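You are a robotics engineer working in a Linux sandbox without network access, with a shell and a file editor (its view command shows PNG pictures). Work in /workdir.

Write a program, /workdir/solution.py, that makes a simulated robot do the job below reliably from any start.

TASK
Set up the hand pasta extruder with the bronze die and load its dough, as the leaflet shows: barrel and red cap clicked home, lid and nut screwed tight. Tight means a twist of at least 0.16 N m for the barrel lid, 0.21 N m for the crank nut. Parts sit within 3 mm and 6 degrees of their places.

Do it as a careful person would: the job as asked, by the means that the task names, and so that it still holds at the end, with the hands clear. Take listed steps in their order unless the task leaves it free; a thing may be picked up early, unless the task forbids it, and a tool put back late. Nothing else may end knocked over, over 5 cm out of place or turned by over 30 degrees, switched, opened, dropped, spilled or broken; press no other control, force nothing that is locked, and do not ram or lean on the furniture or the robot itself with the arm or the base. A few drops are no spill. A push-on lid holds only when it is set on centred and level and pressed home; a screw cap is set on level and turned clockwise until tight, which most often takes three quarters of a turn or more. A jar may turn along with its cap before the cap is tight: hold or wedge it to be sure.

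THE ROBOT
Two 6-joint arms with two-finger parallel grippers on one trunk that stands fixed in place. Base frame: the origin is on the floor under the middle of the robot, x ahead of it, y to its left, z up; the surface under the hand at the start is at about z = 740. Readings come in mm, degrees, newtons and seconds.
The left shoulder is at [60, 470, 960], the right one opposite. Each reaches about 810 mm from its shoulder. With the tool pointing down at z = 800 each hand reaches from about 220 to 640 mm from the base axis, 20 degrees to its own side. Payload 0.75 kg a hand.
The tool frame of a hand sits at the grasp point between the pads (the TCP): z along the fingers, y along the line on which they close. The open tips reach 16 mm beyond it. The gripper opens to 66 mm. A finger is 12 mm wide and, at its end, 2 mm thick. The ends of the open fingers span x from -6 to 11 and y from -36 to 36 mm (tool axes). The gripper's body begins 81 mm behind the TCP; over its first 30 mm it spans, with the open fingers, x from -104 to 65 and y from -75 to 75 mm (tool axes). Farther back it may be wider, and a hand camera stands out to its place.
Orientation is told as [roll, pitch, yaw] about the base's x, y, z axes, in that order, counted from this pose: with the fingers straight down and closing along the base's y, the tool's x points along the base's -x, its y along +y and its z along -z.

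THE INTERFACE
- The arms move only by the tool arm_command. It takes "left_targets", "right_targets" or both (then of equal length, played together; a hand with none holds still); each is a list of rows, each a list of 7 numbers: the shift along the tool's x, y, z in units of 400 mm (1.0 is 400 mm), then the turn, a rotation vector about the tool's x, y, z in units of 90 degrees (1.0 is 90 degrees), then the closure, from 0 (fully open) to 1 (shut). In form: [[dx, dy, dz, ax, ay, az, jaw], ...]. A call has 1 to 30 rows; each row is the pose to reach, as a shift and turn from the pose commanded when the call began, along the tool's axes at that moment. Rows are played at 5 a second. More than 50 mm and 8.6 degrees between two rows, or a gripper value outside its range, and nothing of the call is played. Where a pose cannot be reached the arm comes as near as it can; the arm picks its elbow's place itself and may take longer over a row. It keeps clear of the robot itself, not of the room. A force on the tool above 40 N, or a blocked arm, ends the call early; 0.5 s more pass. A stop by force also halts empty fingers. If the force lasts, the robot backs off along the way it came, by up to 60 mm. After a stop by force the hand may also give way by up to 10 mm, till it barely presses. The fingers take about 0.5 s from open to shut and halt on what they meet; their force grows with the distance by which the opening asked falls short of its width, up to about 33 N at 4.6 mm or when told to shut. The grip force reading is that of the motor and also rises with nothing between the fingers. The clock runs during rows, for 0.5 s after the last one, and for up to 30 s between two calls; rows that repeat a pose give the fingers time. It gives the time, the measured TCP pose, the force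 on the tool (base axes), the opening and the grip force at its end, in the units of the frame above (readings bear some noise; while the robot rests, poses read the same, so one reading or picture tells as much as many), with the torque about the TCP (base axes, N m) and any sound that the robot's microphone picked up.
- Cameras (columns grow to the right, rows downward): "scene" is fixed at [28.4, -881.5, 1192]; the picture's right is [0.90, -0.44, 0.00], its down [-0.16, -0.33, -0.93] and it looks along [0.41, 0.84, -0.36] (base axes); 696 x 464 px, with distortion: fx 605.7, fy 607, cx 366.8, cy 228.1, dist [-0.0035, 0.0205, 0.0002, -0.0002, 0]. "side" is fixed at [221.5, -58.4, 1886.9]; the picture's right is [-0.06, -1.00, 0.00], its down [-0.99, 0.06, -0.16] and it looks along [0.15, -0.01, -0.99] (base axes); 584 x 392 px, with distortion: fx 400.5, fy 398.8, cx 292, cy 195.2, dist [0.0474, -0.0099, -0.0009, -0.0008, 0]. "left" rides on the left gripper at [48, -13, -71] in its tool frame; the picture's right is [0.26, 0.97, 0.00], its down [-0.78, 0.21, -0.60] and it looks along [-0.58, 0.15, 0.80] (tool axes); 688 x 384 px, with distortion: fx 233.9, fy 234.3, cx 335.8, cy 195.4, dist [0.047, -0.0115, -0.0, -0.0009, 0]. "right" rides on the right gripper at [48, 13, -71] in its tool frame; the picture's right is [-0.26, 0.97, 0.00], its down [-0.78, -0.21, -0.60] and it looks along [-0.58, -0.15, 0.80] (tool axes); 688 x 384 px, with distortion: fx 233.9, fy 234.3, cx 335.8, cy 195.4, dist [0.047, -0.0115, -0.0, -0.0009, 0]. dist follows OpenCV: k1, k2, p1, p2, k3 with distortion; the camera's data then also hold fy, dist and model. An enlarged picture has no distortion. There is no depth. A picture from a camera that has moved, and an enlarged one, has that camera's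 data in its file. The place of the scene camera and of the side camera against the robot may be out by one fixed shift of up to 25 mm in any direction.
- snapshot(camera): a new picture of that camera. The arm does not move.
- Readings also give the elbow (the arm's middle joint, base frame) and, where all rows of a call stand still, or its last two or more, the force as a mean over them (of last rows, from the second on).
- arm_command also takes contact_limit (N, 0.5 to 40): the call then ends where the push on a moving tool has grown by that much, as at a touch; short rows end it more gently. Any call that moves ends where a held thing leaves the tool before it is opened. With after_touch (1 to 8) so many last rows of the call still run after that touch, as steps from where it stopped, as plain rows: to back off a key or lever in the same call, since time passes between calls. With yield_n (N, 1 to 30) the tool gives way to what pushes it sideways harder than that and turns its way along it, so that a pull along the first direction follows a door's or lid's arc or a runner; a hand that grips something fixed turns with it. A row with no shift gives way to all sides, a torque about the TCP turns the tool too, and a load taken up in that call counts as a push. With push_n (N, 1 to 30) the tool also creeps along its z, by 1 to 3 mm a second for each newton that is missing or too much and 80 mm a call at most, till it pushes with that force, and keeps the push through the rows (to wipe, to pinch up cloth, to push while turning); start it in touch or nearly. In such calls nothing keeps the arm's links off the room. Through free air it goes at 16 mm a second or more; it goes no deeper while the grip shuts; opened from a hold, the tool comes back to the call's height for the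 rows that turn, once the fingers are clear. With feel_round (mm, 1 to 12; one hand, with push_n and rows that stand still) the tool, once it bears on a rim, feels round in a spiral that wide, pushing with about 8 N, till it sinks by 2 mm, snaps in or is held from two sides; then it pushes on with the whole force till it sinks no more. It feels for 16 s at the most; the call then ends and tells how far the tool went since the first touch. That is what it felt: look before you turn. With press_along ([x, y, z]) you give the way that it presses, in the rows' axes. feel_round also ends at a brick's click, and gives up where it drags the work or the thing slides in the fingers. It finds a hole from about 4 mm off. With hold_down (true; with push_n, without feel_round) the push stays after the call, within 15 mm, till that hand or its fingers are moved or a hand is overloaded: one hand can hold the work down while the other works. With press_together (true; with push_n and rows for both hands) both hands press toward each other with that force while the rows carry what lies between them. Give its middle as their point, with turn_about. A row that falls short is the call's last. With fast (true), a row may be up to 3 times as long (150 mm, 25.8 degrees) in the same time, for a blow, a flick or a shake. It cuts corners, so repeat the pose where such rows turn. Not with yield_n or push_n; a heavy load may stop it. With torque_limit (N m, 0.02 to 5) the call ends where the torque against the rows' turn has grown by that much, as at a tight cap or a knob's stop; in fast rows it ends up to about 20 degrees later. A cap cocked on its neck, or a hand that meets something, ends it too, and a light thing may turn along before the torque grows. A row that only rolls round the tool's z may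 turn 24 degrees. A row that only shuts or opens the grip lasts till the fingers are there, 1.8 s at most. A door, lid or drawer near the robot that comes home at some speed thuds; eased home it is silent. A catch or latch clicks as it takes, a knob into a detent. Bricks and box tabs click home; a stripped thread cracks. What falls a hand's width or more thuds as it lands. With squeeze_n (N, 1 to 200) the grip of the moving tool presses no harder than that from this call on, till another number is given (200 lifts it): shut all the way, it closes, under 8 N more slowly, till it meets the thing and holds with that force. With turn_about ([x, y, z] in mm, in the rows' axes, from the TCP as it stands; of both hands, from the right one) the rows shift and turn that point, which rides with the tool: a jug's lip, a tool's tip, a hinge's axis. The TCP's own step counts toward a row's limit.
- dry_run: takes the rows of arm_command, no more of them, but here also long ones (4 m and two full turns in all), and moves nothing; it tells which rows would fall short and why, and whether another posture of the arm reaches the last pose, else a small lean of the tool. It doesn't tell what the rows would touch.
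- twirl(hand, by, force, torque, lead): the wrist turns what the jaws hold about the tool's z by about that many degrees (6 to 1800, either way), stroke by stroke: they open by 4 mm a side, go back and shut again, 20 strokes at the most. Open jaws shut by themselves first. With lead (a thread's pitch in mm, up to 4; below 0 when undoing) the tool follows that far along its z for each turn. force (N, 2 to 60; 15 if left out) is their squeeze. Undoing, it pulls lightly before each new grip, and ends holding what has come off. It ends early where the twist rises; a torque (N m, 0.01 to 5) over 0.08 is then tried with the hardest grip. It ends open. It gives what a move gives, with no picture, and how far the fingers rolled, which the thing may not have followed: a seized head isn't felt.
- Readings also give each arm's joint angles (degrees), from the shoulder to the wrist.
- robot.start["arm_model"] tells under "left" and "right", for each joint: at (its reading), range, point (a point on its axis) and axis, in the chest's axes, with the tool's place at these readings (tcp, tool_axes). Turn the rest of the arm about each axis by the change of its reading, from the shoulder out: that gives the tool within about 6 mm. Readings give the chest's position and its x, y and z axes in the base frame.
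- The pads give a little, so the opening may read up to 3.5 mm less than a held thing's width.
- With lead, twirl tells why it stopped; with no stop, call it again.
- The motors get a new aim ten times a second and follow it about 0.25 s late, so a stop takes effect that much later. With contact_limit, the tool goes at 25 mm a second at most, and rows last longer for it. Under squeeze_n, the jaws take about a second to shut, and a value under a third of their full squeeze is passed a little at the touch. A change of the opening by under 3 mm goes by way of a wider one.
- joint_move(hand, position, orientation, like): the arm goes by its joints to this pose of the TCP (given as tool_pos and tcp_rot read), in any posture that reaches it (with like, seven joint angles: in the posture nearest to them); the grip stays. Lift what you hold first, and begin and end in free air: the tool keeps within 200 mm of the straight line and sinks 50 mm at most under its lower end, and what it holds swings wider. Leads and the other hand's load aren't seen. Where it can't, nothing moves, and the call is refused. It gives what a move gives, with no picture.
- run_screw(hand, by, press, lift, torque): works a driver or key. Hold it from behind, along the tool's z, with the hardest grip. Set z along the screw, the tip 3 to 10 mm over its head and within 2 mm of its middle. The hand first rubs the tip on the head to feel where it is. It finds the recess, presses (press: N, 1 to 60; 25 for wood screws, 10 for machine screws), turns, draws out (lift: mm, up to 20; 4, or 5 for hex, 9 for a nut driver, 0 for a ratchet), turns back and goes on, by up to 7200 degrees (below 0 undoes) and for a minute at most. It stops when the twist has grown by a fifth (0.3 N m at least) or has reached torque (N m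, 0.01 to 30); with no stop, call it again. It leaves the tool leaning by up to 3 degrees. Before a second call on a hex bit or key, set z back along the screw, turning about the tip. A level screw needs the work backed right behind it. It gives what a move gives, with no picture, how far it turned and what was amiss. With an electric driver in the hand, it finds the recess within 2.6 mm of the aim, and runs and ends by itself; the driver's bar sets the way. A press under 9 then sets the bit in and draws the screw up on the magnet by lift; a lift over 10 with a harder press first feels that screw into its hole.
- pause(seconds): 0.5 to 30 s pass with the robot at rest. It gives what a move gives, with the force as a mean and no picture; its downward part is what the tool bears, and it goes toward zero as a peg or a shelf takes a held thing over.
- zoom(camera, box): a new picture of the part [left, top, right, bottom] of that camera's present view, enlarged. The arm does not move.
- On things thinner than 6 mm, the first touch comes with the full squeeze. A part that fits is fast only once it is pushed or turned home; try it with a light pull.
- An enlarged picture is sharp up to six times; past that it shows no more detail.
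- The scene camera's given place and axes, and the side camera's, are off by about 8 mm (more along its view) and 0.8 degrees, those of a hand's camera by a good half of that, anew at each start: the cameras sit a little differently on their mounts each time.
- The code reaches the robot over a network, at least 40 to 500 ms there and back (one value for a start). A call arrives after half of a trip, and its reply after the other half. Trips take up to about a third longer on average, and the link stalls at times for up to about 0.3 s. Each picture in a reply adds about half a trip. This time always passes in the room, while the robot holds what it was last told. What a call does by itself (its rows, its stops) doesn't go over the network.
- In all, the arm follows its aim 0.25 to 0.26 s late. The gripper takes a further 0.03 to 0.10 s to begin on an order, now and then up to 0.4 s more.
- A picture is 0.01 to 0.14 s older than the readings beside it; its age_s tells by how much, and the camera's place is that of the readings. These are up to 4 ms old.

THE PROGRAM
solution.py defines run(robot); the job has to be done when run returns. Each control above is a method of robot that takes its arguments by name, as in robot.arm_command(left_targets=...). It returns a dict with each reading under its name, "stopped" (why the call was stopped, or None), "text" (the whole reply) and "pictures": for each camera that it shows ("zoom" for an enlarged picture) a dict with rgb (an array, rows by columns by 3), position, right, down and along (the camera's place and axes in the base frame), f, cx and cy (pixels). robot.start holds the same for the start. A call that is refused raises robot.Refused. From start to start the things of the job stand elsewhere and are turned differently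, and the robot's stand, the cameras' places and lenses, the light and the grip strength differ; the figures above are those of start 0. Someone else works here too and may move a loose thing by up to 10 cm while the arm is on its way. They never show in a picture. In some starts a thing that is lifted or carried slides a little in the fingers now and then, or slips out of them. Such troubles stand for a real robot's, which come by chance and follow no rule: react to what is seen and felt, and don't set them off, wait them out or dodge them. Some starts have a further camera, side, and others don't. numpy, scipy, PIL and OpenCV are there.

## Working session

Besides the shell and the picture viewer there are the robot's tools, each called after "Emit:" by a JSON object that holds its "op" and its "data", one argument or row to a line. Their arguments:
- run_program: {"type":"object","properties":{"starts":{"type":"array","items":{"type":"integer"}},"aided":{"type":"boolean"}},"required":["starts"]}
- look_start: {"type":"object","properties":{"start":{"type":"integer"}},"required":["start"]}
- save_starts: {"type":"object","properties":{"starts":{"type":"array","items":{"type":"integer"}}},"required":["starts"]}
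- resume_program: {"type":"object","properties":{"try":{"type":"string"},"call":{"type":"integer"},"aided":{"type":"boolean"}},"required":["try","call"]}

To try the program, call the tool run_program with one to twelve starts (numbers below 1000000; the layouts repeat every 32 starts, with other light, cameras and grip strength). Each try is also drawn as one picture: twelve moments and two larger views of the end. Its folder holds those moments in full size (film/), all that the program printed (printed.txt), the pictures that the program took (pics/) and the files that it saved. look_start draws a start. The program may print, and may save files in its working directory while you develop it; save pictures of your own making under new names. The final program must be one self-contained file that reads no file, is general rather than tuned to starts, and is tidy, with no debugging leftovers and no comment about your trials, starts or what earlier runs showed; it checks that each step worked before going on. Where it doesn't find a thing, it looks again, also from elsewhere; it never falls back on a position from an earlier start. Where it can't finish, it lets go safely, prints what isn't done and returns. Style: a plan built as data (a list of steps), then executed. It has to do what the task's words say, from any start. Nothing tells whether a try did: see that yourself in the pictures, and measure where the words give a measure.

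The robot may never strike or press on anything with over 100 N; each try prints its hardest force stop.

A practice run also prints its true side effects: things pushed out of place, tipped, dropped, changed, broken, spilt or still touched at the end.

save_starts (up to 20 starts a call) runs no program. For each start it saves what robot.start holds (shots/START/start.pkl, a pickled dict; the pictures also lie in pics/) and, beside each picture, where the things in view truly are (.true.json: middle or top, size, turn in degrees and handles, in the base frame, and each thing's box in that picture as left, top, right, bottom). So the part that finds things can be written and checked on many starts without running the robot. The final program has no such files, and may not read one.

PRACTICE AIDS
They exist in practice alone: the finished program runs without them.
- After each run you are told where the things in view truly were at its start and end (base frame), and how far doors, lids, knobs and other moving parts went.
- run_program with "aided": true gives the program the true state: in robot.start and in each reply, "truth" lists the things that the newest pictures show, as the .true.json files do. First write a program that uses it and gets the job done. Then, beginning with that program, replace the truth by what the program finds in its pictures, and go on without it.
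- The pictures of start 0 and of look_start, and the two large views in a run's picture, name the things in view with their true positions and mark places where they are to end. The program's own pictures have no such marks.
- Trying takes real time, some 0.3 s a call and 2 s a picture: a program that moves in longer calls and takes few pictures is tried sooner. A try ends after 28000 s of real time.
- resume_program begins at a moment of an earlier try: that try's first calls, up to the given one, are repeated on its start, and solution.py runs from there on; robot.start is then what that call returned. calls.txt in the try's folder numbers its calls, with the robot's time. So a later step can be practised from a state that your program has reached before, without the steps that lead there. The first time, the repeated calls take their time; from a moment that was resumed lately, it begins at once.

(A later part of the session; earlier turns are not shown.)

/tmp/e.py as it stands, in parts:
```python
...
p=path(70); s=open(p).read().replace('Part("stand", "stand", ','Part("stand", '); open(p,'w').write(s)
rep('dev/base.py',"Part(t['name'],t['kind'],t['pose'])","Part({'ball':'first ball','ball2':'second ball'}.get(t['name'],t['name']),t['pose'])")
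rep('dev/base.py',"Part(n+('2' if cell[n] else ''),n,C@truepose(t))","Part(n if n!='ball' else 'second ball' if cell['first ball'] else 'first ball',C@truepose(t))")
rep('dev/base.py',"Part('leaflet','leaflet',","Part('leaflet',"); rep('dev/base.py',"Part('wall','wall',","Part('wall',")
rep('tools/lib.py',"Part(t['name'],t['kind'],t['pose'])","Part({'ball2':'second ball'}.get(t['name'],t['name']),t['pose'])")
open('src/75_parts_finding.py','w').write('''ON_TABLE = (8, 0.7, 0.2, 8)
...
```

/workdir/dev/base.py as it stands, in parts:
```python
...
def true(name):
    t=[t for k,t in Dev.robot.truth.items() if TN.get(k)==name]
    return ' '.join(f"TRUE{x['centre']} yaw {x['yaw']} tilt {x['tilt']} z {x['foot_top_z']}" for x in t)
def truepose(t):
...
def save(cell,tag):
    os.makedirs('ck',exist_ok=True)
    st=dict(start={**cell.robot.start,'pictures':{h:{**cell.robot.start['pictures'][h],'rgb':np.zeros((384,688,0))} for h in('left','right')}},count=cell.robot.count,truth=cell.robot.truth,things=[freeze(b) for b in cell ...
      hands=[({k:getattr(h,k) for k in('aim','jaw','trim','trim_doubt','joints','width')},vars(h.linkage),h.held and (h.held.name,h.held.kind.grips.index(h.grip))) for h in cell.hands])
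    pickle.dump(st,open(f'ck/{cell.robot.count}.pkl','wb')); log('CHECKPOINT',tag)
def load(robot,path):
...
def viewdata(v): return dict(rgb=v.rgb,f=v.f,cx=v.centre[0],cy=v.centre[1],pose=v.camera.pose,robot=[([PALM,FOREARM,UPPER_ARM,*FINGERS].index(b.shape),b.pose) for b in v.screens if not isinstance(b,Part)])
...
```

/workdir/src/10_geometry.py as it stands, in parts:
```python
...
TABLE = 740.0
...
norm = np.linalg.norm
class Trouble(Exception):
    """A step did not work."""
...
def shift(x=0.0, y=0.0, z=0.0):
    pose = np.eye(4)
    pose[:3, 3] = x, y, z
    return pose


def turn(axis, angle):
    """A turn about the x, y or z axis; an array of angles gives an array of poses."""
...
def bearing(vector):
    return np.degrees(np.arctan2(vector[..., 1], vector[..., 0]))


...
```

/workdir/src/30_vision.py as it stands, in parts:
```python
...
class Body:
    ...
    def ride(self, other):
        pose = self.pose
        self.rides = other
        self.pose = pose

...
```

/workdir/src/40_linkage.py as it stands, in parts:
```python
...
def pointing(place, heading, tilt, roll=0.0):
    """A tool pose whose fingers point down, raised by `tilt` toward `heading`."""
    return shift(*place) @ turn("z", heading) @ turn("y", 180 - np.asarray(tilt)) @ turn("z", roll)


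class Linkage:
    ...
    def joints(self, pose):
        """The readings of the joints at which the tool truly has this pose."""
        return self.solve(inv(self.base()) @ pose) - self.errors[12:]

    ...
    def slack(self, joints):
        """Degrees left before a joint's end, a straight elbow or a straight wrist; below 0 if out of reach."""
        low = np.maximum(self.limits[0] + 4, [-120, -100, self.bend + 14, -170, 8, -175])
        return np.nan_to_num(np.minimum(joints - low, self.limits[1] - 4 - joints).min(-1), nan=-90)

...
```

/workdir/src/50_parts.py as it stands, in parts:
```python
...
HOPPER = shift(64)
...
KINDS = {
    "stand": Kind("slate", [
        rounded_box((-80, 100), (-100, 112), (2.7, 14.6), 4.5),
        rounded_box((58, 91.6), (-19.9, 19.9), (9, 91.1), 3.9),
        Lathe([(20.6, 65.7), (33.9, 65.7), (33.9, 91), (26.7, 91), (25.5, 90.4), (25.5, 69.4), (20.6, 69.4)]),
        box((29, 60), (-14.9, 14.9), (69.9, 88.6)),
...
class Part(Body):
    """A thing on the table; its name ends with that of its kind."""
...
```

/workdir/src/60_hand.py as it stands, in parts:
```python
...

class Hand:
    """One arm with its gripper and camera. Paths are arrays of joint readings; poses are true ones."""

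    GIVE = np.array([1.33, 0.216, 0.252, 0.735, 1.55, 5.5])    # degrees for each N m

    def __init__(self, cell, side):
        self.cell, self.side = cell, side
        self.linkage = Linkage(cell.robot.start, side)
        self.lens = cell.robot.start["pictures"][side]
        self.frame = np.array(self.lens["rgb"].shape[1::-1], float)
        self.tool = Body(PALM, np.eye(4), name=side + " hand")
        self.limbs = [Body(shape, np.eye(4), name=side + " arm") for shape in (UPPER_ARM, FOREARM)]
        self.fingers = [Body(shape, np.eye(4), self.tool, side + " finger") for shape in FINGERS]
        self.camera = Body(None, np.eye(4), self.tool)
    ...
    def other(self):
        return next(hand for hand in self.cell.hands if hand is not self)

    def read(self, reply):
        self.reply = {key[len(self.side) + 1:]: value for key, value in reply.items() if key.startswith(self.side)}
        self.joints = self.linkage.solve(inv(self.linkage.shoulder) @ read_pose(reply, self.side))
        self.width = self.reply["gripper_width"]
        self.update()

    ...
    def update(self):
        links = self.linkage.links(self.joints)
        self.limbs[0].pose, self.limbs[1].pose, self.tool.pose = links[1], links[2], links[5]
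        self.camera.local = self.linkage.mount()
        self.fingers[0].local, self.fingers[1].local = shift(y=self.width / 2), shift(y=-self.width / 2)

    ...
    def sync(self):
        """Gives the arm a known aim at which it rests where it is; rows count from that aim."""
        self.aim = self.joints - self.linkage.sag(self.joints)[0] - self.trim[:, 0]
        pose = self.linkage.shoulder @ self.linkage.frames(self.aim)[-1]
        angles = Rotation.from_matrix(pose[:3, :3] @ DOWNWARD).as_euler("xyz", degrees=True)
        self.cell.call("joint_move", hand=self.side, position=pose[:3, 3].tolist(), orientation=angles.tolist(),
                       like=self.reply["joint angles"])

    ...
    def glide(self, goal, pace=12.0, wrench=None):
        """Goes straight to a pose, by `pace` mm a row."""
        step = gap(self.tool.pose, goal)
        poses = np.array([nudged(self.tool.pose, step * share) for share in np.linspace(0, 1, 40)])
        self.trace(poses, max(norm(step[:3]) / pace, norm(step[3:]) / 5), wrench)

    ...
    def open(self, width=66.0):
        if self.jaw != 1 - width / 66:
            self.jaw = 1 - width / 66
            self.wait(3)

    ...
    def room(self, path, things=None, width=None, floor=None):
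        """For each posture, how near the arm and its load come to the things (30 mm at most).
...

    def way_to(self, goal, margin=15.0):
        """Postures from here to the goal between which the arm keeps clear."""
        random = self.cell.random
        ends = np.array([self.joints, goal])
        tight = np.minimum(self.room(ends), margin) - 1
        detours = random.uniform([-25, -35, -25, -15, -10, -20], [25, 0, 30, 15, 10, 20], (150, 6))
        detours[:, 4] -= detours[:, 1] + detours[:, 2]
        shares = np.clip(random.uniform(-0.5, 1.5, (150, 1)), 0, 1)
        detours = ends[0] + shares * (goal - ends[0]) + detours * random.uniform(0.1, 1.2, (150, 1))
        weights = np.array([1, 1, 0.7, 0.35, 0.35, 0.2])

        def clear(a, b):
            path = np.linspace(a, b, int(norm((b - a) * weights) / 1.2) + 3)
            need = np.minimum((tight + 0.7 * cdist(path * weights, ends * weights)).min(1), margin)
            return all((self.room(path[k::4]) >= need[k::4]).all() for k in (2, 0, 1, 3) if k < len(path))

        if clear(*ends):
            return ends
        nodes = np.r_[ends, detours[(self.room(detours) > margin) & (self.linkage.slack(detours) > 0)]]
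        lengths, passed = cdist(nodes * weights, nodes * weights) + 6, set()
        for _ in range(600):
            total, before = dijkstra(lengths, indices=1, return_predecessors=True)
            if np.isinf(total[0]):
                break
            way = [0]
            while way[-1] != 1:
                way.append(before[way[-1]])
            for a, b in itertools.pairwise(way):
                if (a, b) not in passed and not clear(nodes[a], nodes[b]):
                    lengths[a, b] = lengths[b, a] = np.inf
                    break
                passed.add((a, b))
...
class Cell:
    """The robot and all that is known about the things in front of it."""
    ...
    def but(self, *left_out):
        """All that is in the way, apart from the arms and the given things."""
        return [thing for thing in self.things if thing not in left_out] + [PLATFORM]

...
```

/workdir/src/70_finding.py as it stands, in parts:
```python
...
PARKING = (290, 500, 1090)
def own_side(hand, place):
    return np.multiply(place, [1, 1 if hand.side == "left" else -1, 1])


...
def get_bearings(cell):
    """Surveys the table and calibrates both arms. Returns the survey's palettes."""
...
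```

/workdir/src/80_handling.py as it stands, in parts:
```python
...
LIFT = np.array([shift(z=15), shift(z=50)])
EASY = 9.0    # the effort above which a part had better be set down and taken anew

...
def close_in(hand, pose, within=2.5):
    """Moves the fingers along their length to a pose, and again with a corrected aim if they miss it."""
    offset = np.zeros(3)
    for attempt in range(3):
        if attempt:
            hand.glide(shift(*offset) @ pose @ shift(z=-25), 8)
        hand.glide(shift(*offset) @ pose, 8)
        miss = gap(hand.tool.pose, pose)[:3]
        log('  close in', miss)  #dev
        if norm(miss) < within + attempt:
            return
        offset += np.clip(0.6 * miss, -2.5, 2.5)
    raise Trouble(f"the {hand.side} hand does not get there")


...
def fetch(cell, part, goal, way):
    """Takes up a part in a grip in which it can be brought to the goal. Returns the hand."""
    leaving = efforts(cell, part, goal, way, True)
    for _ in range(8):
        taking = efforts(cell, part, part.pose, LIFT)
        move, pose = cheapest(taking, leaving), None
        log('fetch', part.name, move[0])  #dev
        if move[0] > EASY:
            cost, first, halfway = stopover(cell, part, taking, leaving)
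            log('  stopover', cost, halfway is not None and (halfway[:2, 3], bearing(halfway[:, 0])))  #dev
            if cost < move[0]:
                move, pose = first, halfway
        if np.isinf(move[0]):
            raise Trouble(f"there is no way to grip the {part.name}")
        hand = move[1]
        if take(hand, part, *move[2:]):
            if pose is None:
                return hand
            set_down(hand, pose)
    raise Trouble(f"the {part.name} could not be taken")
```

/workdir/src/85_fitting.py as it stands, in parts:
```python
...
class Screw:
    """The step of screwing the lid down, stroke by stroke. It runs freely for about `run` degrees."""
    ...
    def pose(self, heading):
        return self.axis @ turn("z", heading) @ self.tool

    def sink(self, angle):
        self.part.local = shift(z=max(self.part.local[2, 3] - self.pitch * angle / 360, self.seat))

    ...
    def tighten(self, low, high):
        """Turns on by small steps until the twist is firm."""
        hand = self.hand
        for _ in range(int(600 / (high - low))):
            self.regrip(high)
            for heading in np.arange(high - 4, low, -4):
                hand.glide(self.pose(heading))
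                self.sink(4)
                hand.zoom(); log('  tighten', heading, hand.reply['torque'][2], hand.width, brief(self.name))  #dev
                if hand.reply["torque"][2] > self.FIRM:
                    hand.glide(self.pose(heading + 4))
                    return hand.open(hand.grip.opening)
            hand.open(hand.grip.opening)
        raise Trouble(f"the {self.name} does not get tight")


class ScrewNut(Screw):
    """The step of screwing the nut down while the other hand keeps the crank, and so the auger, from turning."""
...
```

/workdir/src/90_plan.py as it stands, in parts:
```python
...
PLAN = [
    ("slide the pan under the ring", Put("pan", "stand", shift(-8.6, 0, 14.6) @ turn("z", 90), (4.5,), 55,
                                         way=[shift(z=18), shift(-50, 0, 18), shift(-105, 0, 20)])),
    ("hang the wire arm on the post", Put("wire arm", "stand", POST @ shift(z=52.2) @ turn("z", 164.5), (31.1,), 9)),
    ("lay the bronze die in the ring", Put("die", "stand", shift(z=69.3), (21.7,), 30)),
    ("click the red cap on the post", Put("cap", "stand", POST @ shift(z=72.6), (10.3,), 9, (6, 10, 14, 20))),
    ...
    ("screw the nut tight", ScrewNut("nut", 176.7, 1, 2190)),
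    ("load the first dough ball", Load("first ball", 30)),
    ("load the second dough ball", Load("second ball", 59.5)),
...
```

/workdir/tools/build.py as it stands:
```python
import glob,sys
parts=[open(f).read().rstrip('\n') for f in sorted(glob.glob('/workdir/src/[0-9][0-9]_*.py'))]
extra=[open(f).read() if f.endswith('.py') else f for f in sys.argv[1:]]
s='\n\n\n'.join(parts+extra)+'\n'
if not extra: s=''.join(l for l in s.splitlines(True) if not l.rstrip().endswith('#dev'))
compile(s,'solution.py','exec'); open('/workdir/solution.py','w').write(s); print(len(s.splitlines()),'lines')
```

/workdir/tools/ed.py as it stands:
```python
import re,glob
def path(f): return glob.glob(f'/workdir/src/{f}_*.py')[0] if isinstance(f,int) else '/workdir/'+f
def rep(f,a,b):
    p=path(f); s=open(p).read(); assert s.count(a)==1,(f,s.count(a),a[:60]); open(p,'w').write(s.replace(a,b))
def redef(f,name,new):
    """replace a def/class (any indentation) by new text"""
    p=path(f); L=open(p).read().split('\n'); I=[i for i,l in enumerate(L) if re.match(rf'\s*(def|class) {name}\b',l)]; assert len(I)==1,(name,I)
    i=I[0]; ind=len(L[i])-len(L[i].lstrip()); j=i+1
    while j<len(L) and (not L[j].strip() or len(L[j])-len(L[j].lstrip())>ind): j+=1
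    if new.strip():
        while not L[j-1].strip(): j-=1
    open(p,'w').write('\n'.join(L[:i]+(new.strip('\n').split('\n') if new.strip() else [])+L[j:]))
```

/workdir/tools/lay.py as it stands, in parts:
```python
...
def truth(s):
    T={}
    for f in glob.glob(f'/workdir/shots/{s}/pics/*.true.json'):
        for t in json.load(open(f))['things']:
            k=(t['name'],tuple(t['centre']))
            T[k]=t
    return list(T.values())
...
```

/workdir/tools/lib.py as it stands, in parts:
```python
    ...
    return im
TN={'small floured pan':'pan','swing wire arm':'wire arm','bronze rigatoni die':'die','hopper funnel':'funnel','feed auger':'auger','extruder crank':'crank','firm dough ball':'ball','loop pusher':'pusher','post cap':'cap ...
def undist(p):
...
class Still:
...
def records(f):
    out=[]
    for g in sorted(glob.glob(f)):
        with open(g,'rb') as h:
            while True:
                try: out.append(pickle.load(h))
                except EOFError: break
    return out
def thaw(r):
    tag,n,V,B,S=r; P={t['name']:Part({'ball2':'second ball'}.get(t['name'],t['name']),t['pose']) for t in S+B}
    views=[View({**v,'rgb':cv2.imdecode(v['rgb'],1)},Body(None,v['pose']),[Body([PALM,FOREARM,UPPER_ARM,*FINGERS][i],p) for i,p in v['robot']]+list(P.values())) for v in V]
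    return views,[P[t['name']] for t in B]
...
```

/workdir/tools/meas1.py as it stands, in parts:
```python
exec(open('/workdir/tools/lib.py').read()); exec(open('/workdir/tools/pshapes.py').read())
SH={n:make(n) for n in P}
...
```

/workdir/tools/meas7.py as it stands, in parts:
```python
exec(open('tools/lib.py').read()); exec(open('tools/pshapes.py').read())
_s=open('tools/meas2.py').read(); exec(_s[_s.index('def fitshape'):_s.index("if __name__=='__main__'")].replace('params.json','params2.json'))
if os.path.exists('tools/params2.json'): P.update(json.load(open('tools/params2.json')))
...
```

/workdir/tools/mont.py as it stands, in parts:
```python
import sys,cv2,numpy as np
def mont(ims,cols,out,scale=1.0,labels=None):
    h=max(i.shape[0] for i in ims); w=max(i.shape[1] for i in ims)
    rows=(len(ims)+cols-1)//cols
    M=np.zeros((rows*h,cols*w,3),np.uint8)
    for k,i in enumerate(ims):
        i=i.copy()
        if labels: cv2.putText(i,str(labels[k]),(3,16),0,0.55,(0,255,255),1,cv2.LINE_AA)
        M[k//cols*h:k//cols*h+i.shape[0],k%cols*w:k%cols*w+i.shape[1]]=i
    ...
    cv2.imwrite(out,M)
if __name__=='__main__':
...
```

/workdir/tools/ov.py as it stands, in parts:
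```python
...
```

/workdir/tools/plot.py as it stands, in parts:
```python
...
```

View /workdir/view/a.png

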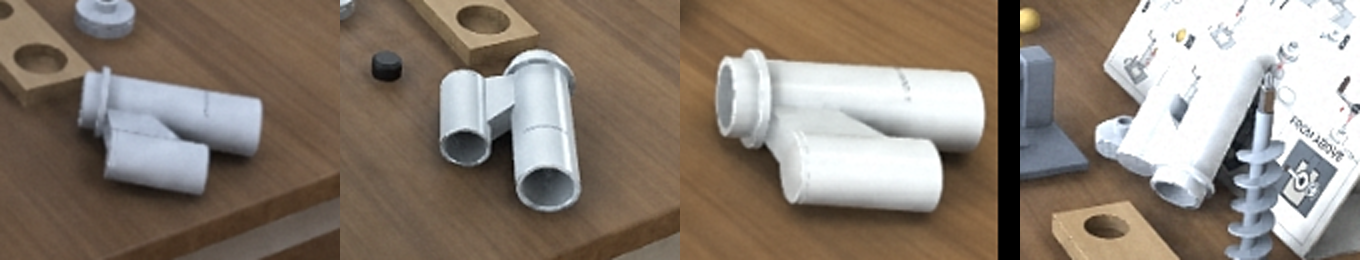

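```bash
cd /workdir && cat > tools/dry.py <<'E'
# kinematic stub: python3 tools/dry.py [-v] layouts...
exec(open('/workdir/tools/lib.py').read())
import traceback
np.set_printoptions(precision=1)
VERB='-v' in sys.argv; LOG=[]
def log(*a):
    s=' '.join(f'{x:.1f}' if isinstance(x,float) else str(x) for x in a); LOG.append(s)
    if VERB and not any(k in s for k in('close in','peck','  down','VERIFY','stroke','set down','press')): print(s)
def brief(*a): return ''
true=brief
def truth(s):
    T=[]
    for f in sorted(glob.glob(f'/workdir/shots/{s}/pics/*.true.json')):
        d=json.load(open(f))
        for t in d if isinstance(d,list) else d['things']:
            if not any(u['name']==t['name'] and u['centre']==t['centre'] for u in T if 'centre' in u) and 'centre' in t: T.append(t)
    return T
def truepose(t):
    n=TN[t['name']]; sh=KINDS[n].shape; R=turn('z',t['yaw']+(90 if n=='stand' else 0))
    if n=='barrel' and t['tilt']>80: R=R@turn('y',6)
    if n in('crank','barrel') and t['tilt']>45: R=R@turn('x',t['tilt'])
    P=shift(*t['centre'])@R@shift(*-sh.middle)
    if n!='barrel' or t['tilt']<45: P[2,3]=max(740,t['foot_top_z'][0])+(11 if n=='crank' else 0)
    return P
def things_of(s):
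    out=[]
    for t in truth(s):
        if t['name'] in TN:
            n=TN[t['name']]; out.append(Part(n if n!='ball' else 'second ball' if any(p.name=='first ball' for p in out) else 'first ball',truepose(t)))
    get={p.name:p for p in out}
    if 'stand' not in get: get['stand']=Part('stand',shift(165,115)@shift(*get['steel die'].pose[:3,3])); out.append(get['stand'])
    return out+[Part('leaflet',get['stand'].pose@shift(225)),Part('wall',get['stand'].pose@shift(0,690))]
class S: rows=0; hits=[]
def _follow(self,path,wrench=None,**o):
    path=np.array(path); assert np.isfinite(path).all(); S.rows+=len(path)+6
    for t in self.cell.but(self.held)+self.other.bodies:
        r=self.room(path[::2],[t],self.width,TABLE).min()
        if r<-1.5: S.hits.append(f'{self.side}/{t.name or "platform"} {r:.0f} in {sys._getframe(3).f_code.co_name}'); log('HIT',S.hits[-1])
    self.joints=path[-1]; self.update(); return np.zeros(6)
def _wait(self,rows,**o):
    self.width=66*(1-self.jaw); S.rows+=rows+3; self.update()
def grasp(hand,part,grip): hand.jaw=1; hand.width=grip.width-1; hand.update(); S.rows+=8
def stub():
    Hand.follow=_follow; Hand.wait=_wait; Hand.sync=lambda s:None; Hand.zoom=lambda s,*a:type('V',(),{'camera':None})()
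    Screw.tighten=ScrewNut.tighten=lambda s,a,b:s.sink(999)
    g=globals(); g['sight']=lambda *a:True; g['measure']=lambda *a:1.0
def offline(s):
    cell=Cell(Still(s)); cell.floor=TABLE; cell.things=things_of(s); r=np.random.default_rng(s+int(os.environ.get('SEED',0))*100)
    for h in cell.hands:
        h.linkage.errors=r.normal(size=18)*[2,2,2,.2,.2,.2,4,4,4,.2,.2,.2,0,.4,.4,2,2,3]; h.joints=h.linkage.joints(pointing(own_side(h,PARKING),0,10)); h.update()
    return cell
def play(s,cell=None):
    cell=cell or offline(s); S.rows=0; t0=time.process_time(); out=[]
    for text,step in PLAN:
        if step is globals().get('find_parts'): continue
        LOG.clear(); S.hits=[]; cell.heard='snap'; log('STEP',text); t1=time.process_time(); tag=(getattr(step,'names',0) or [text.replace(' ','_')])[0].replace(' ','')
        if hasattr(step,'names') and not cell[step.names[0]]: out.append(tag+':unseen'); continue
        try: step(cell); e=''
        except Trouble as x:
            e=' FAIL '+str(x)
            if VERB: print(traceback.format_exc()[-700:])
            if '-x' in sys.argv: return cell
            for h in cell.hands:
                if h.held: h.held.ride(None)
                h.held=None; h.joints=h.linkage.joints(pointing(own_side(h,PARKING),0,10)); h.update()
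            if hasattr(step,'names'): step.part.ride(step.base); step.part.local=getattr(step,'rest',step.seat)
            elif hasattr(step,'sink'): step.sink(9999)
        n=sum(l.startswith('take') for l in LOG); dt=time.process_time()-t1
        c=[float(l.split()[-1]) for l in LOG if l.startswith('fetch')]
        if e or n>1 or S.hits or dt>12 or c and c[-1]>9: out.append(f"{tag}:"+(f'{n}x' if n>1 else '')+(f' c{c[-1]:.0f}' if c and c[-1]>9 else '')+(f' {dt:.0f}s' if dt>12 else '')+e+(' HIT '+','.join(sorted(set(S.hits))[:2]) if S.hits else ''))
    print(f"L{s} ring{cell['stand'].pose[:2,3].round().astype(int)} {S.rows/5:.0f}s cpu{time.process_time()-t0:.0f} |",' | '.join(out),flush=True)
    return cell
if __name__=='__main__':
    stub()
    for a in sys.argv[1:]:
        if a.isdigit(): cell=play(int(a))
E
export OMP_NUM_THREADS=1 OPENBLAS_NUM_THREADS=1; time python3 tools/dry.py -v 0 2>&1 | tail -70
```

```text
STEP click the barrel into the ring
fetch barrel 1.3
take barrel right tilt 25.0 moved [0. 0. 0. 0. 0. 0.]
STEP set the funnel on the hopper
fetch funnel 3.0
take funnel left tilt 45.0 moved [0. 0. 0. 0. 0. 0.]
STEP lower the auger into the barrel
fetch auger 3.1
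take auger right tilt 45.0 moved [0. 0. 0. 0. 0. 0.]
STEP set the lid on the barrel
fetch lid 6.5
take lid left tilt 50.0 moved [0. 0. 0. 0. 0. 0.]
STEP screw the lid tight
screw left 40.0 -110.0 10.0
STEP put the crank on the auger
fetch crank 4.6
take crank right tilt 90.0 moved [0. 0. 0. 0. 0. 0.]
STEP set the nut on the auger
fetch nut 2.9
take nut right tilt 30.0 moved [0. 0. 0. 0. 0. 0.]
STEP screw the nut tight
lead 135.0 50.0 180.0
HIT left/crank -12 in lead
screw right 60.0 -2.5 112.5
STEP load the first dough ball
fetch first ball inf
  stopover 4.5 (array([312.9,   0. ]), np.float64(0.0))
take first ball left tilt 5.0 moved [0. 0. 0. 0. 0. 0.]
^^^^^^
  File "/workdir/src/80_handling.py", line 202, in fetch
    set_down(hand, pose)
    ~~~~~~~~^^^^^^^^^^^^
  File "/workdir/src/80_handling.py", line 175, in set_down
    go(hand, LIFT[-1] @ pose @ inv(part.local))
    ~~^^^^^^^^^^^^^^^^^^^^^^^^^^^^^^^^^^^^^^^^^
  File "/workdir/src/80_handling.py", line 103, in go
    hand.travel(posture)
    ~~~~~~~~~~~^^^^^^^^^
  File "/workdir/src/60_hand.py", line 157, in travel
    for start, end in itertools.pairwise(self.way_to(goal)):
                                         ~~~~~~~~~~~^^^^^^
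  File "/workdir/src/60_hand.py", line 245, in way_to
    raise Trouble(f"no clear way for the {self.side} arm")
Trouble: no clear way for the left arm

STEP load the second dough ball
fetch second ball inf
  stopover 4.5 (array([312.9,   0. ]), np.float64(0.0))
take second ball left tilt 0.0 moved [0. 0. 0. 0. 0. 0.]
^^^^^^
  File "/workdir/src/80_handling.py", line 202, in fetch
    set_down(hand, pose)
    ~~~~~~~~^^^^^^^^^^^^
  File "/workdir/src/80_handling.py", line 175, in set_down
    go(hand, LIFT[-1] @ pose @ inv(part.local))
    ~~^^^^^^^^^^^^^^^^^^^^^^^^^^^^^^^^^^^^^^^^^
  File "/workdir/src/80_handling.py", line 103, in go
    hand.travel(posture)
    ~~~~~~~~~~~^^^^^^^^^
  File "/workdir/src/60_hand.py", line 157, in travel
    for start, end in itertools.pairwise(self.way_to(goal)):
                                         ~~~~~~~~~~~^^^^^^
  File "/workdir/src/60_hand.py", line 245, in way_to
    raise Trouble(f"no clear way for the {self.side} arm")
Trouble: no clear way for the left arm

STEP put the pusher on the dough
fetch pusher 8.1
take pusher left tilt 70.0 moved [0. 0. 0. 0. 0. 0.]
L0 ring[471   0] 995s cpu40 | screw_the_nut_tight: HIT left/crank -12 in lead | firstball: cinf 14s FAIL no clear way for the left arm | secondball: cinf FAIL no clear way for the left arm
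real	0m41.249s
user	0m41.005s
sys	0m0.172s
```

```bash
cd /workdir && cat > /tmp/d1.py <<'E'
import sys; sys.argv=['x','-x']; __name__='m'
exec(open('/workdir/tools/dry.py').read()); stub()
orig=Hand.way_to
def w(s,goal,**k):
    S.goal=goal; S.h=s; return orig(s,goal,**k)
Hand.way_to=w
cell=play(0); h=S.h
print(h.joints,S.goal,h.room([h.joints,S.goal]),h.linkage.slack(np.array([h.joints,S.goal])),h.linkage.limits)
for q in (h.joints,S.goal):
    print([(t.name,round(h.room([q],[t])[0])) for t in cell.but(h.held)+h.other.bodies if h.room([q],[t])[0]<30])
E
export OMP_NUM_THREADS=1 OPENBLAS_NUM_THREADS=1; python3 /tmp/d1.py
```

```text
[-20.4  48.8  61.1   2.3  66.9  -8.7] [-61.8  42.3  73.5   1.5  60.9  -0.9] [30. 30.] [17.2 23.7] [[-175. -104.    2. -175. -105. -175.]
 [ 175.   70.  178.  175.  126.  175.]]
[]
[]
```

```bash
cd /workdir && python3 - <<'E'
exec(open('tools/ed.py').read())
redef(60,'way_to','''
    def way_to(self, goal, margin=15.0):
        """Postures from here to the goal between which the arm keeps clear."""
        random, ends = self.cell.random, np.array([self.joints, goal])
        tight = np.minimum(self.room(ends), margin) - 1

        def clear(a, b):
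            path = np.linspace(a, b, int(norm((b - a) * self.SWEEP) / 1.2) + 3)
            need = np.minimum((tight + 0.7 * cdist(path * self.SWEEP, ends * self.SWEEP)).min(1), margin)
            return all((self.room(path[k::4]) >= need[k::4]).all() for k in (2, 0, 1, 3) if k < len(path))

        if clear(*ends):
            return ends
        for count, spread in ((300, 1.3), (1500, 2.0)):
            detours = random.uniform([-20, -35, -25, -15, -20, -20], [20, 3, 35, 15, 12, 20], (count, 6))
            detours[:, 4] -= detours[:, 1] + detours[:, 2]
            shares = np.clip(random.uniform(-0.2, 1.2, (count, 1)), 0, 1)
            detours = ends[0] + shares * (goal - ends[0]) + detours * random.uniform(0.1, spread, (count, 1))
            nodes = np.r_[ends, detours[(self.room(detours) > margin) & (self.linkage.slack(detours) > 0)]]
            way = route(nodes, cdist(nodes * self.SWEEP, nodes * self.SWEEP) ** 2 + 20, clear)
            if way:
                return way
        raise Trouble(f"no clear way for the {self.side} arm")
''')
rep(60,'''class Hand:
''','''def route(nodes, costs, clear):
    """A way from the first node to the second in few clear legs, or None."""
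    passed = set()
    for _ in range(80):
        total, before = dijkstra(costs, indices=1, return_predecessors=True)
        if np.isinf(total[0]):
            break
        hops = [0]
        while hops[-1] != 1:
            hops.append(before[hops[-1]])
        for a, b in itertools.pairwise(hops):
            if (a, b) not in passed and not clear(nodes[a], nodes[b]):
                costs[a, b] = costs[b, a] = np.inf
                break
            passed.add((a, b))
        else:
            way = [nodes[0]]
            while len(hops) > 1:
                hops = hops[next(k for k in range(len(hops) - 1, 0, -1) if k == 1 or clear(way[-1], nodes[hops[k]])):]
                way.append(nodes[hops[0]])
            return way
    return None


class Hand:
''')
rep(60,'''degrees for each N m
''','''degrees for each N m
    SWEEP = np.array([1, 1, 0.7, 0.35, 0.35, 0.2])            # how much room a turn of each joint takes
''')
rep(85,'''                    hand.glide(self.pose(heading + 4))
                    return hand.open''','''                    return hand.open''')
E
export OMP_NUM_THREADS=1 OPENBLAS_NUM_THREADS=1; (python3 tools/dry.py 0 1 2 3 4 5 6 7 8 9 > /tmp/a.txt 2>&1 & python3 tools/dry.py 10 11 12 13 14 15 16 17 18 19 > /tmp/b.txt 2>&1; wait); cat /tmp/a.txt /tmp/b.txt | sed 's/screw_the_nut_tight: HIT left.crank -1. in lead//; s/there is no way to grip/NOGRIP/g'
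```

```text
L0 ring[471   0] 1137s cpu31 |  | firstball:2x | secondball:2x
L1 ring[471   0] 511s cpu32 | cap: cinf FAIL NOGRIP the cap | barrel:2x | screw_the_nut_tight: FAIL the nut is not down HIT left/crank -12 in lead | firstball: cinf FAIL no clear way for the left arm | secondball: cinf FAIL NOGRIP the second ball
L2 ring[471 100] 605s cpu14 | screw_the_nut_tight: FAIL the nut is not down HIT left/crank -12 in lead
L3 ring[471 -50] 660s cpu20 | screw_the_nut_tight: FAIL the nut is not down HIT left/crank -12 in lead | firstball:2x | pusher:2x
L4 ring[521   0] 765s cpu26 | barrel:2x | screw_the_nut_tight: FAIL the nut is not down HIT left/crank -12 in lead | firstball:2x | secondball:2x | pusher:2x
L5 ring[471   0] 674s cpu22 | screw_the_nut_tight: FAIL the nut is not down HIT left/crank -12 in lead | firstball:2x | secondball:2x
L6 ring[471   0] 707s cpu32 | barrel:2x | screw_the_nut_tight: FAIL the nut is not down HIT left/crank -12 in lead | firstball:2x | secondball:2x
L7 ring[521   0] 631s cpu28 | barrel: FAIL no clear way for the right arm | funnel:2x | screw_the_nut_tight: FAIL the nut is not down HIT left/crank -12 in lead | firstball:2x | secondball: cinf FAIL NOGRIP the second ball | pusher:2x
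L8 ring[571 -50] 702s cpu24 | pan: cinf FAIL NOGRIP the pan | funnel:2x | auger:2x | screw_the_nut_tight: FAIL the nut is not down HIT left/crank -13 in lead | firstball:2x | pusher:2x
L9 ring[471 -50] 700s cpu26 | screw_the_nut_tight: FAIL the nut is not down HIT left/crank -13 in lead | firstball:2x | secondball:2x | pusher:2x
L10 ring[521 -50] 1184s cpu24 | funnel:2x |  | firstball:2x | secondball:2x | pusher:2x
L11 ring[571  50] 755s cpu23 | funnel:2x | auger:2x | lid:2x | nut:2x | screw_the_nut_tight: FAIL the nut is not down HIT left/crank -13 in lead | firstball:2x
L12 ring[471 -50] 643s cpu22 | funnel: HIT left/barrel -2 in bring | screw_the_nut_tight: FAIL the nut is not down HIT left/crank -12 in lead | firstball:2x | secondball: cinf FAIL NOGRIP the second ball | pusher:2x
L13 ring[471  50] 517s cpu30 | barrel: cinf 13s FAIL NOGRIP the barrel | lid: cinf FAIL NOGRIP the lid | screw_the_nut_tight: FAIL the nut is not down HIT left/crank -12 in lead
L14 ring[471  50] 581s cpu16 | screw_the_nut_tight: FAIL the nut is not down HIT left/crank -11 in lead
L15 ring[521 100] 665s cpu21 | auger:2x | nut:2x | screw_the_nut_tight: FAIL the nut is not down HIT left/crank -13 in lead
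L16 ring[571  50] 834s cpu33 | die:2x | barrel:2x | auger:2x | lid:2x | nut:2x | screw_the_nut_tight: FAIL the nut is not down HIT left/crank -13 in lead | firstball:2x | secondball:2x
L17 ring[471   0] 716s cpu27 | screw_the_nut_tight: FAIL the nut is not down HIT left/crank -12 in lead | firstball:2x | secondball:2x | pusher:2x
L18 ring[521 -50] 697s cpu40 | barrel:2x | funnel:2x | screw_the_nut_tight: FAIL the nut is not down HIT left/crank -13 in lead | firstball: cinf 12s FAIL no clear way for the left arm | secondball:2x | pusher:2x
L19 ring[471  50] 665s cpu21 | screw_the_nut_tight: FAIL the nut is not down HIT left/crank -12 in lead | pusher:2x
```

```bash
cd /workdir && cat > dev/e5.py <<'E'
def experiment(robot):
    cell=load(robot,'/workdir/runs/039_start0/ck/608.pkl')
    for h in cell.hands: h.sync()
    PLAN[12][1].seat=HOPPER@shift(z=133)
    for text,step in PLAN[12:]+PLAN[:1]:
        log('STEP',text); cell.heard=''; step(cell); save(cell,text)
E
python3 tools/build.py dev/base.py dev/e5.py; sed -i 's/for text,step in PLAN:/for text,step in __import__("copy").deepcopy(PLAN):/' tools/dry.py
```

```text
2000 lines
```

Emit:
{"op": "resume_program", "data": {
  "try": "039_start0",
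  "call": 608,
  "aided": true
}}

```text
start 0: the program ran to its end; ended at 1465 s after 47 calls; force stops 0; side effects: none; picture: runs/040_start0/film.png
truly, at the start (base frame, mm): small floured pan middle [315.0, 118.0, 750.0], turned -175.0 degrees; swing wire arm middle [401.0, 437.0, 751.0], turned 90.0 degrees; bronze rigatoni die middle [390.0, -184.0, 751.0], turned -165.0 degrees; hopper funnel middle [523.0, 204.0, 758.0], turned -82.0 degrees; feed auger middle [610.0, -134.0, 834.0], turned 101.0 degrees; extruder crank middle [293.0, -325.0, 751.0], turned -83.0 degrees; firm dough ball middle [590.0, 276.0, 754.0], turned -146.0 degrees; firm dough ball middle [431.0, 226.0, 754.0], turned -3.0 degrees; loop pusher middle [449.0, 318.0, 786.0], turned 86.0 degrees; post cap middle [273.0, -41.0, 748.0], turned -165.0 degrees; extruder barrel middle [562.0, -469.0, 815.0], turned 85.0 degrees; barrel lid middle [629.0, 41.0, 755.0], turned 176.0 degrees; crank nut middle [389.0, -353.0, 749.0], turned -50.0 degrees; steel spaghetti die middle [306.0, -115.0, 751.0], turned -90.0 degrees; extruder stand middle [481.0, 6.0, 785.0], turned -90.0 degrees; dough board middle [521.0, 315.0, 744.0], turned -90.0 degrees
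truly, at the end (base frame, mm): small floured pan middle [315.0, 118.0, 750.0], turned -175.0 degrees; swing wire arm middle [410.0, 118.0, 801.0], turned 165.0 degrees; hopper funnel middle [470.0, -62.0, 934.0], turned -167.0 degrees; feed auger middle [471.0, 2.0, 926.0], turned 83.0 degrees; extruder crank middle [470.0, 48.0, 1017.0], turned 92.0 degrees; firm dough ball middle [471.0, -62.0, 864.0], turned 179.0 degrees; firm dough ball middle [324.0, -23.0, 760.0], turned -9.0 degrees; loop pusher middle [449.0, 318.0, 786.0], turned 86.0 degrees; post cap middle [471.0, 88.0, 821.0], turned -142.0 degrees; extruder barrel middle [471.0, -25.0, 893.0], turned -91.0 degrees; barrel lid middle [471.0, 4.0, 971.0], turned -179.0 degrees; crank nut middle [471.0, 5.0, 1017.0], turned 12.0 degrees; steel spaghetti die middle [306.0, -115.0, 751.0], turned -90.0 degrees; extruder stand middle [481.0, 6.0, 785.0], turned -90.0 degrees; drying block middle [531.0, -275.0, 750.0], turned -90.0 degrees; dough board middle [521.0, 315.0, 744.0], turned -90.0 degrees
<run_path>.Trouble: the second ball has slipped
```

```bash
cd /workdir && tools/lg 040 | cut -c1-200 | tail -70
```

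```text
 609 1344.3 1.5 TEXT joint_move 
 610 1345.1 1.5 STEP load the first dough ball
fetch first ball 5.65
sight first ball [-0.7 1.4 1 0 0 0 ] 0.93 65.90
take first ball left tilt 55.00 moved [-0.7 1.4 1 0 0 0 ]
close in [-0.4 0.1 -0.1]
sight first ball [1.2 1.1 -1.1 0 0 0 ] 0.98 30.20
sight first ball [-0.1 0 0 0 0 0 ] 0.99 30.20
measure first ball [-0.6 1.3 -1.3 0 0 0 ] sup 0.98 lean 
measure first ball [2.1 1.5 2.7 0 0 0 ] sup 0.75 lean 
VERIFY first ball [2.1 1.5 2.7 0 0 0 ] 0.75 [431, 226, 754] yaw -3 tilt 0 z [740, 769] [471, -62, 864] yaw 179 tilt 2 z [849, 878]
 634 1404.5 3.8 CHECKPOINT load the first dough ball
 634 1404.5 3.8 STEP load the second dough ball
fetch second ball inf
stopover 4.64 (array([325.1, -20 ]), np.float64(0.0))
sight second ball [-0.6 0.9 1.5 0 0 0 ] 0.99 65.90
take second ball left tilt 0.00 moved [-0.6 0.9 1.5 0 0 0 ]
close in [-0.2 0 0.2]
sight second ball [0.1 0.1 -1.4 0 0 0 ] 0.96 30.40
sight second ball [0.1 -0.1 -0.2 0 0 0 ] 0.96 30.40
set down [-0.2 -0.9 -0.3 -0.1 0 -0.1]
fetch second ball 3.64
sight second ball [0.6 -2.8 1.6 0 0 0 ] 0.99 65.90
take second ball right tilt 10.00 moved [0.6 -2.8 1.6 0 0 0 ]
close in [-0.4 0.3 1 ]
sight second ball [-0.9 2.1 -2.9 0 0 0 ] 0.44 30.40
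Traceback (most recent call last):
 File "solution.py", line 1985, in run
 try: experiment(robot)
 File "solution.py", line 1999, in experiment
 log('STEP',text); cell.heard=''; step(cell); save(cell,text)
 File "solution.py", line 1588, in __call__
 self.offer()
 File "solution.py", line 1597, in offer
 self.hand = hand = fetch(self.cell, part, self.goal, self.way)
 File "solution.py", line 1533, in fetch
 if take(hand, part, *move[2:]):
 File "solution.py", line 1479, in take
 check_hold(hand)
 File "solution.py", line 1492, in check_hold
 raise Trouble(f"the {part.name} has slipped")
<run_path>.Trouble: the second ball has slipped
 655 1465 8 END
```

```bash
cd /workdir && tail -5 runs/040_start0/calls.txt | cut -c1-250; rm -f view/a.png; python3 tools/ov.py 040 3 0.65 mfirst 065 ; python3 - <<'E'
exec(open('/workdir/tools/lib.py').read())
for m in records('/workdir/runs/040_start0/moves.pkl')[-2:]: print(m[0],m[1],m[2][-1],m[3],m[7],m[-2:])
E
```

```text
651 1456.4 s arm_command
652 1459.8 s arm_command
653 1462.0 s arm_command
654 1465.0 s arm_command
655 1465.1 s zoom
right [58.55 32.51 87.42  1.25 51.33 -5.18] [58.37 41.38 86.06  1.34 43.54 -5.81] 11 [58.32 41.53 85.99  1.3  43.53 -5.96] ('glide', 'close_in')
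right [58.35 41.58 85.99  1.39 43.49 -5.8 ] [58.4  36.12 85.06  1.28 49.88 -5.61] 9 [58.41 36.1  85.32  1.41 49.55 -5.75] ('glide', 'bring')
```

View /workdir/view/a.png

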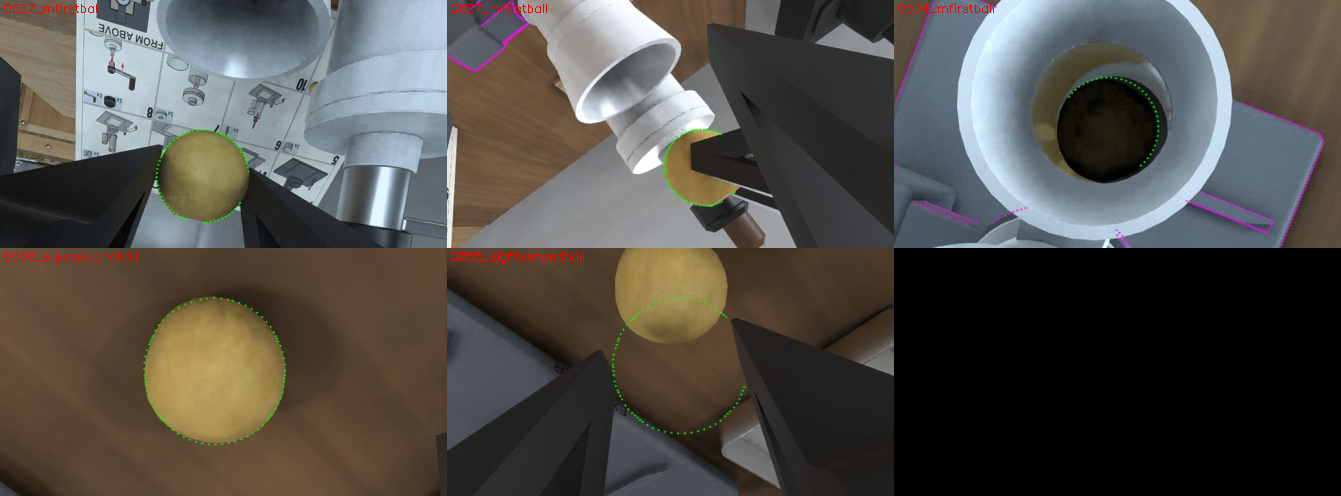

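```bash
cd /workdir
cat > dev/e1.py <<'E'
def experiment(robot):
    cell=Cell(robot); P=get_bearings(cell)
    pickle.dump(dict(views=[{**viewdata(p.view),'rgb':cv2.imencode('.png',p.view.rgb)[1]} for p in P],stand=cell['stand'].pose,truth=robot.truth),open('survey.pkl','wb'))
    save(cell,'bearings'); log(cell['stand'].pose[:3,3],bearing(cell['stand'].pose[:,0]),brief('stand'),[h.linkage.errors[13:] for h in cell.hands])
E
python3 tools/build.py dev/base.py dev/e1.py
```

```text
1998 lines
```

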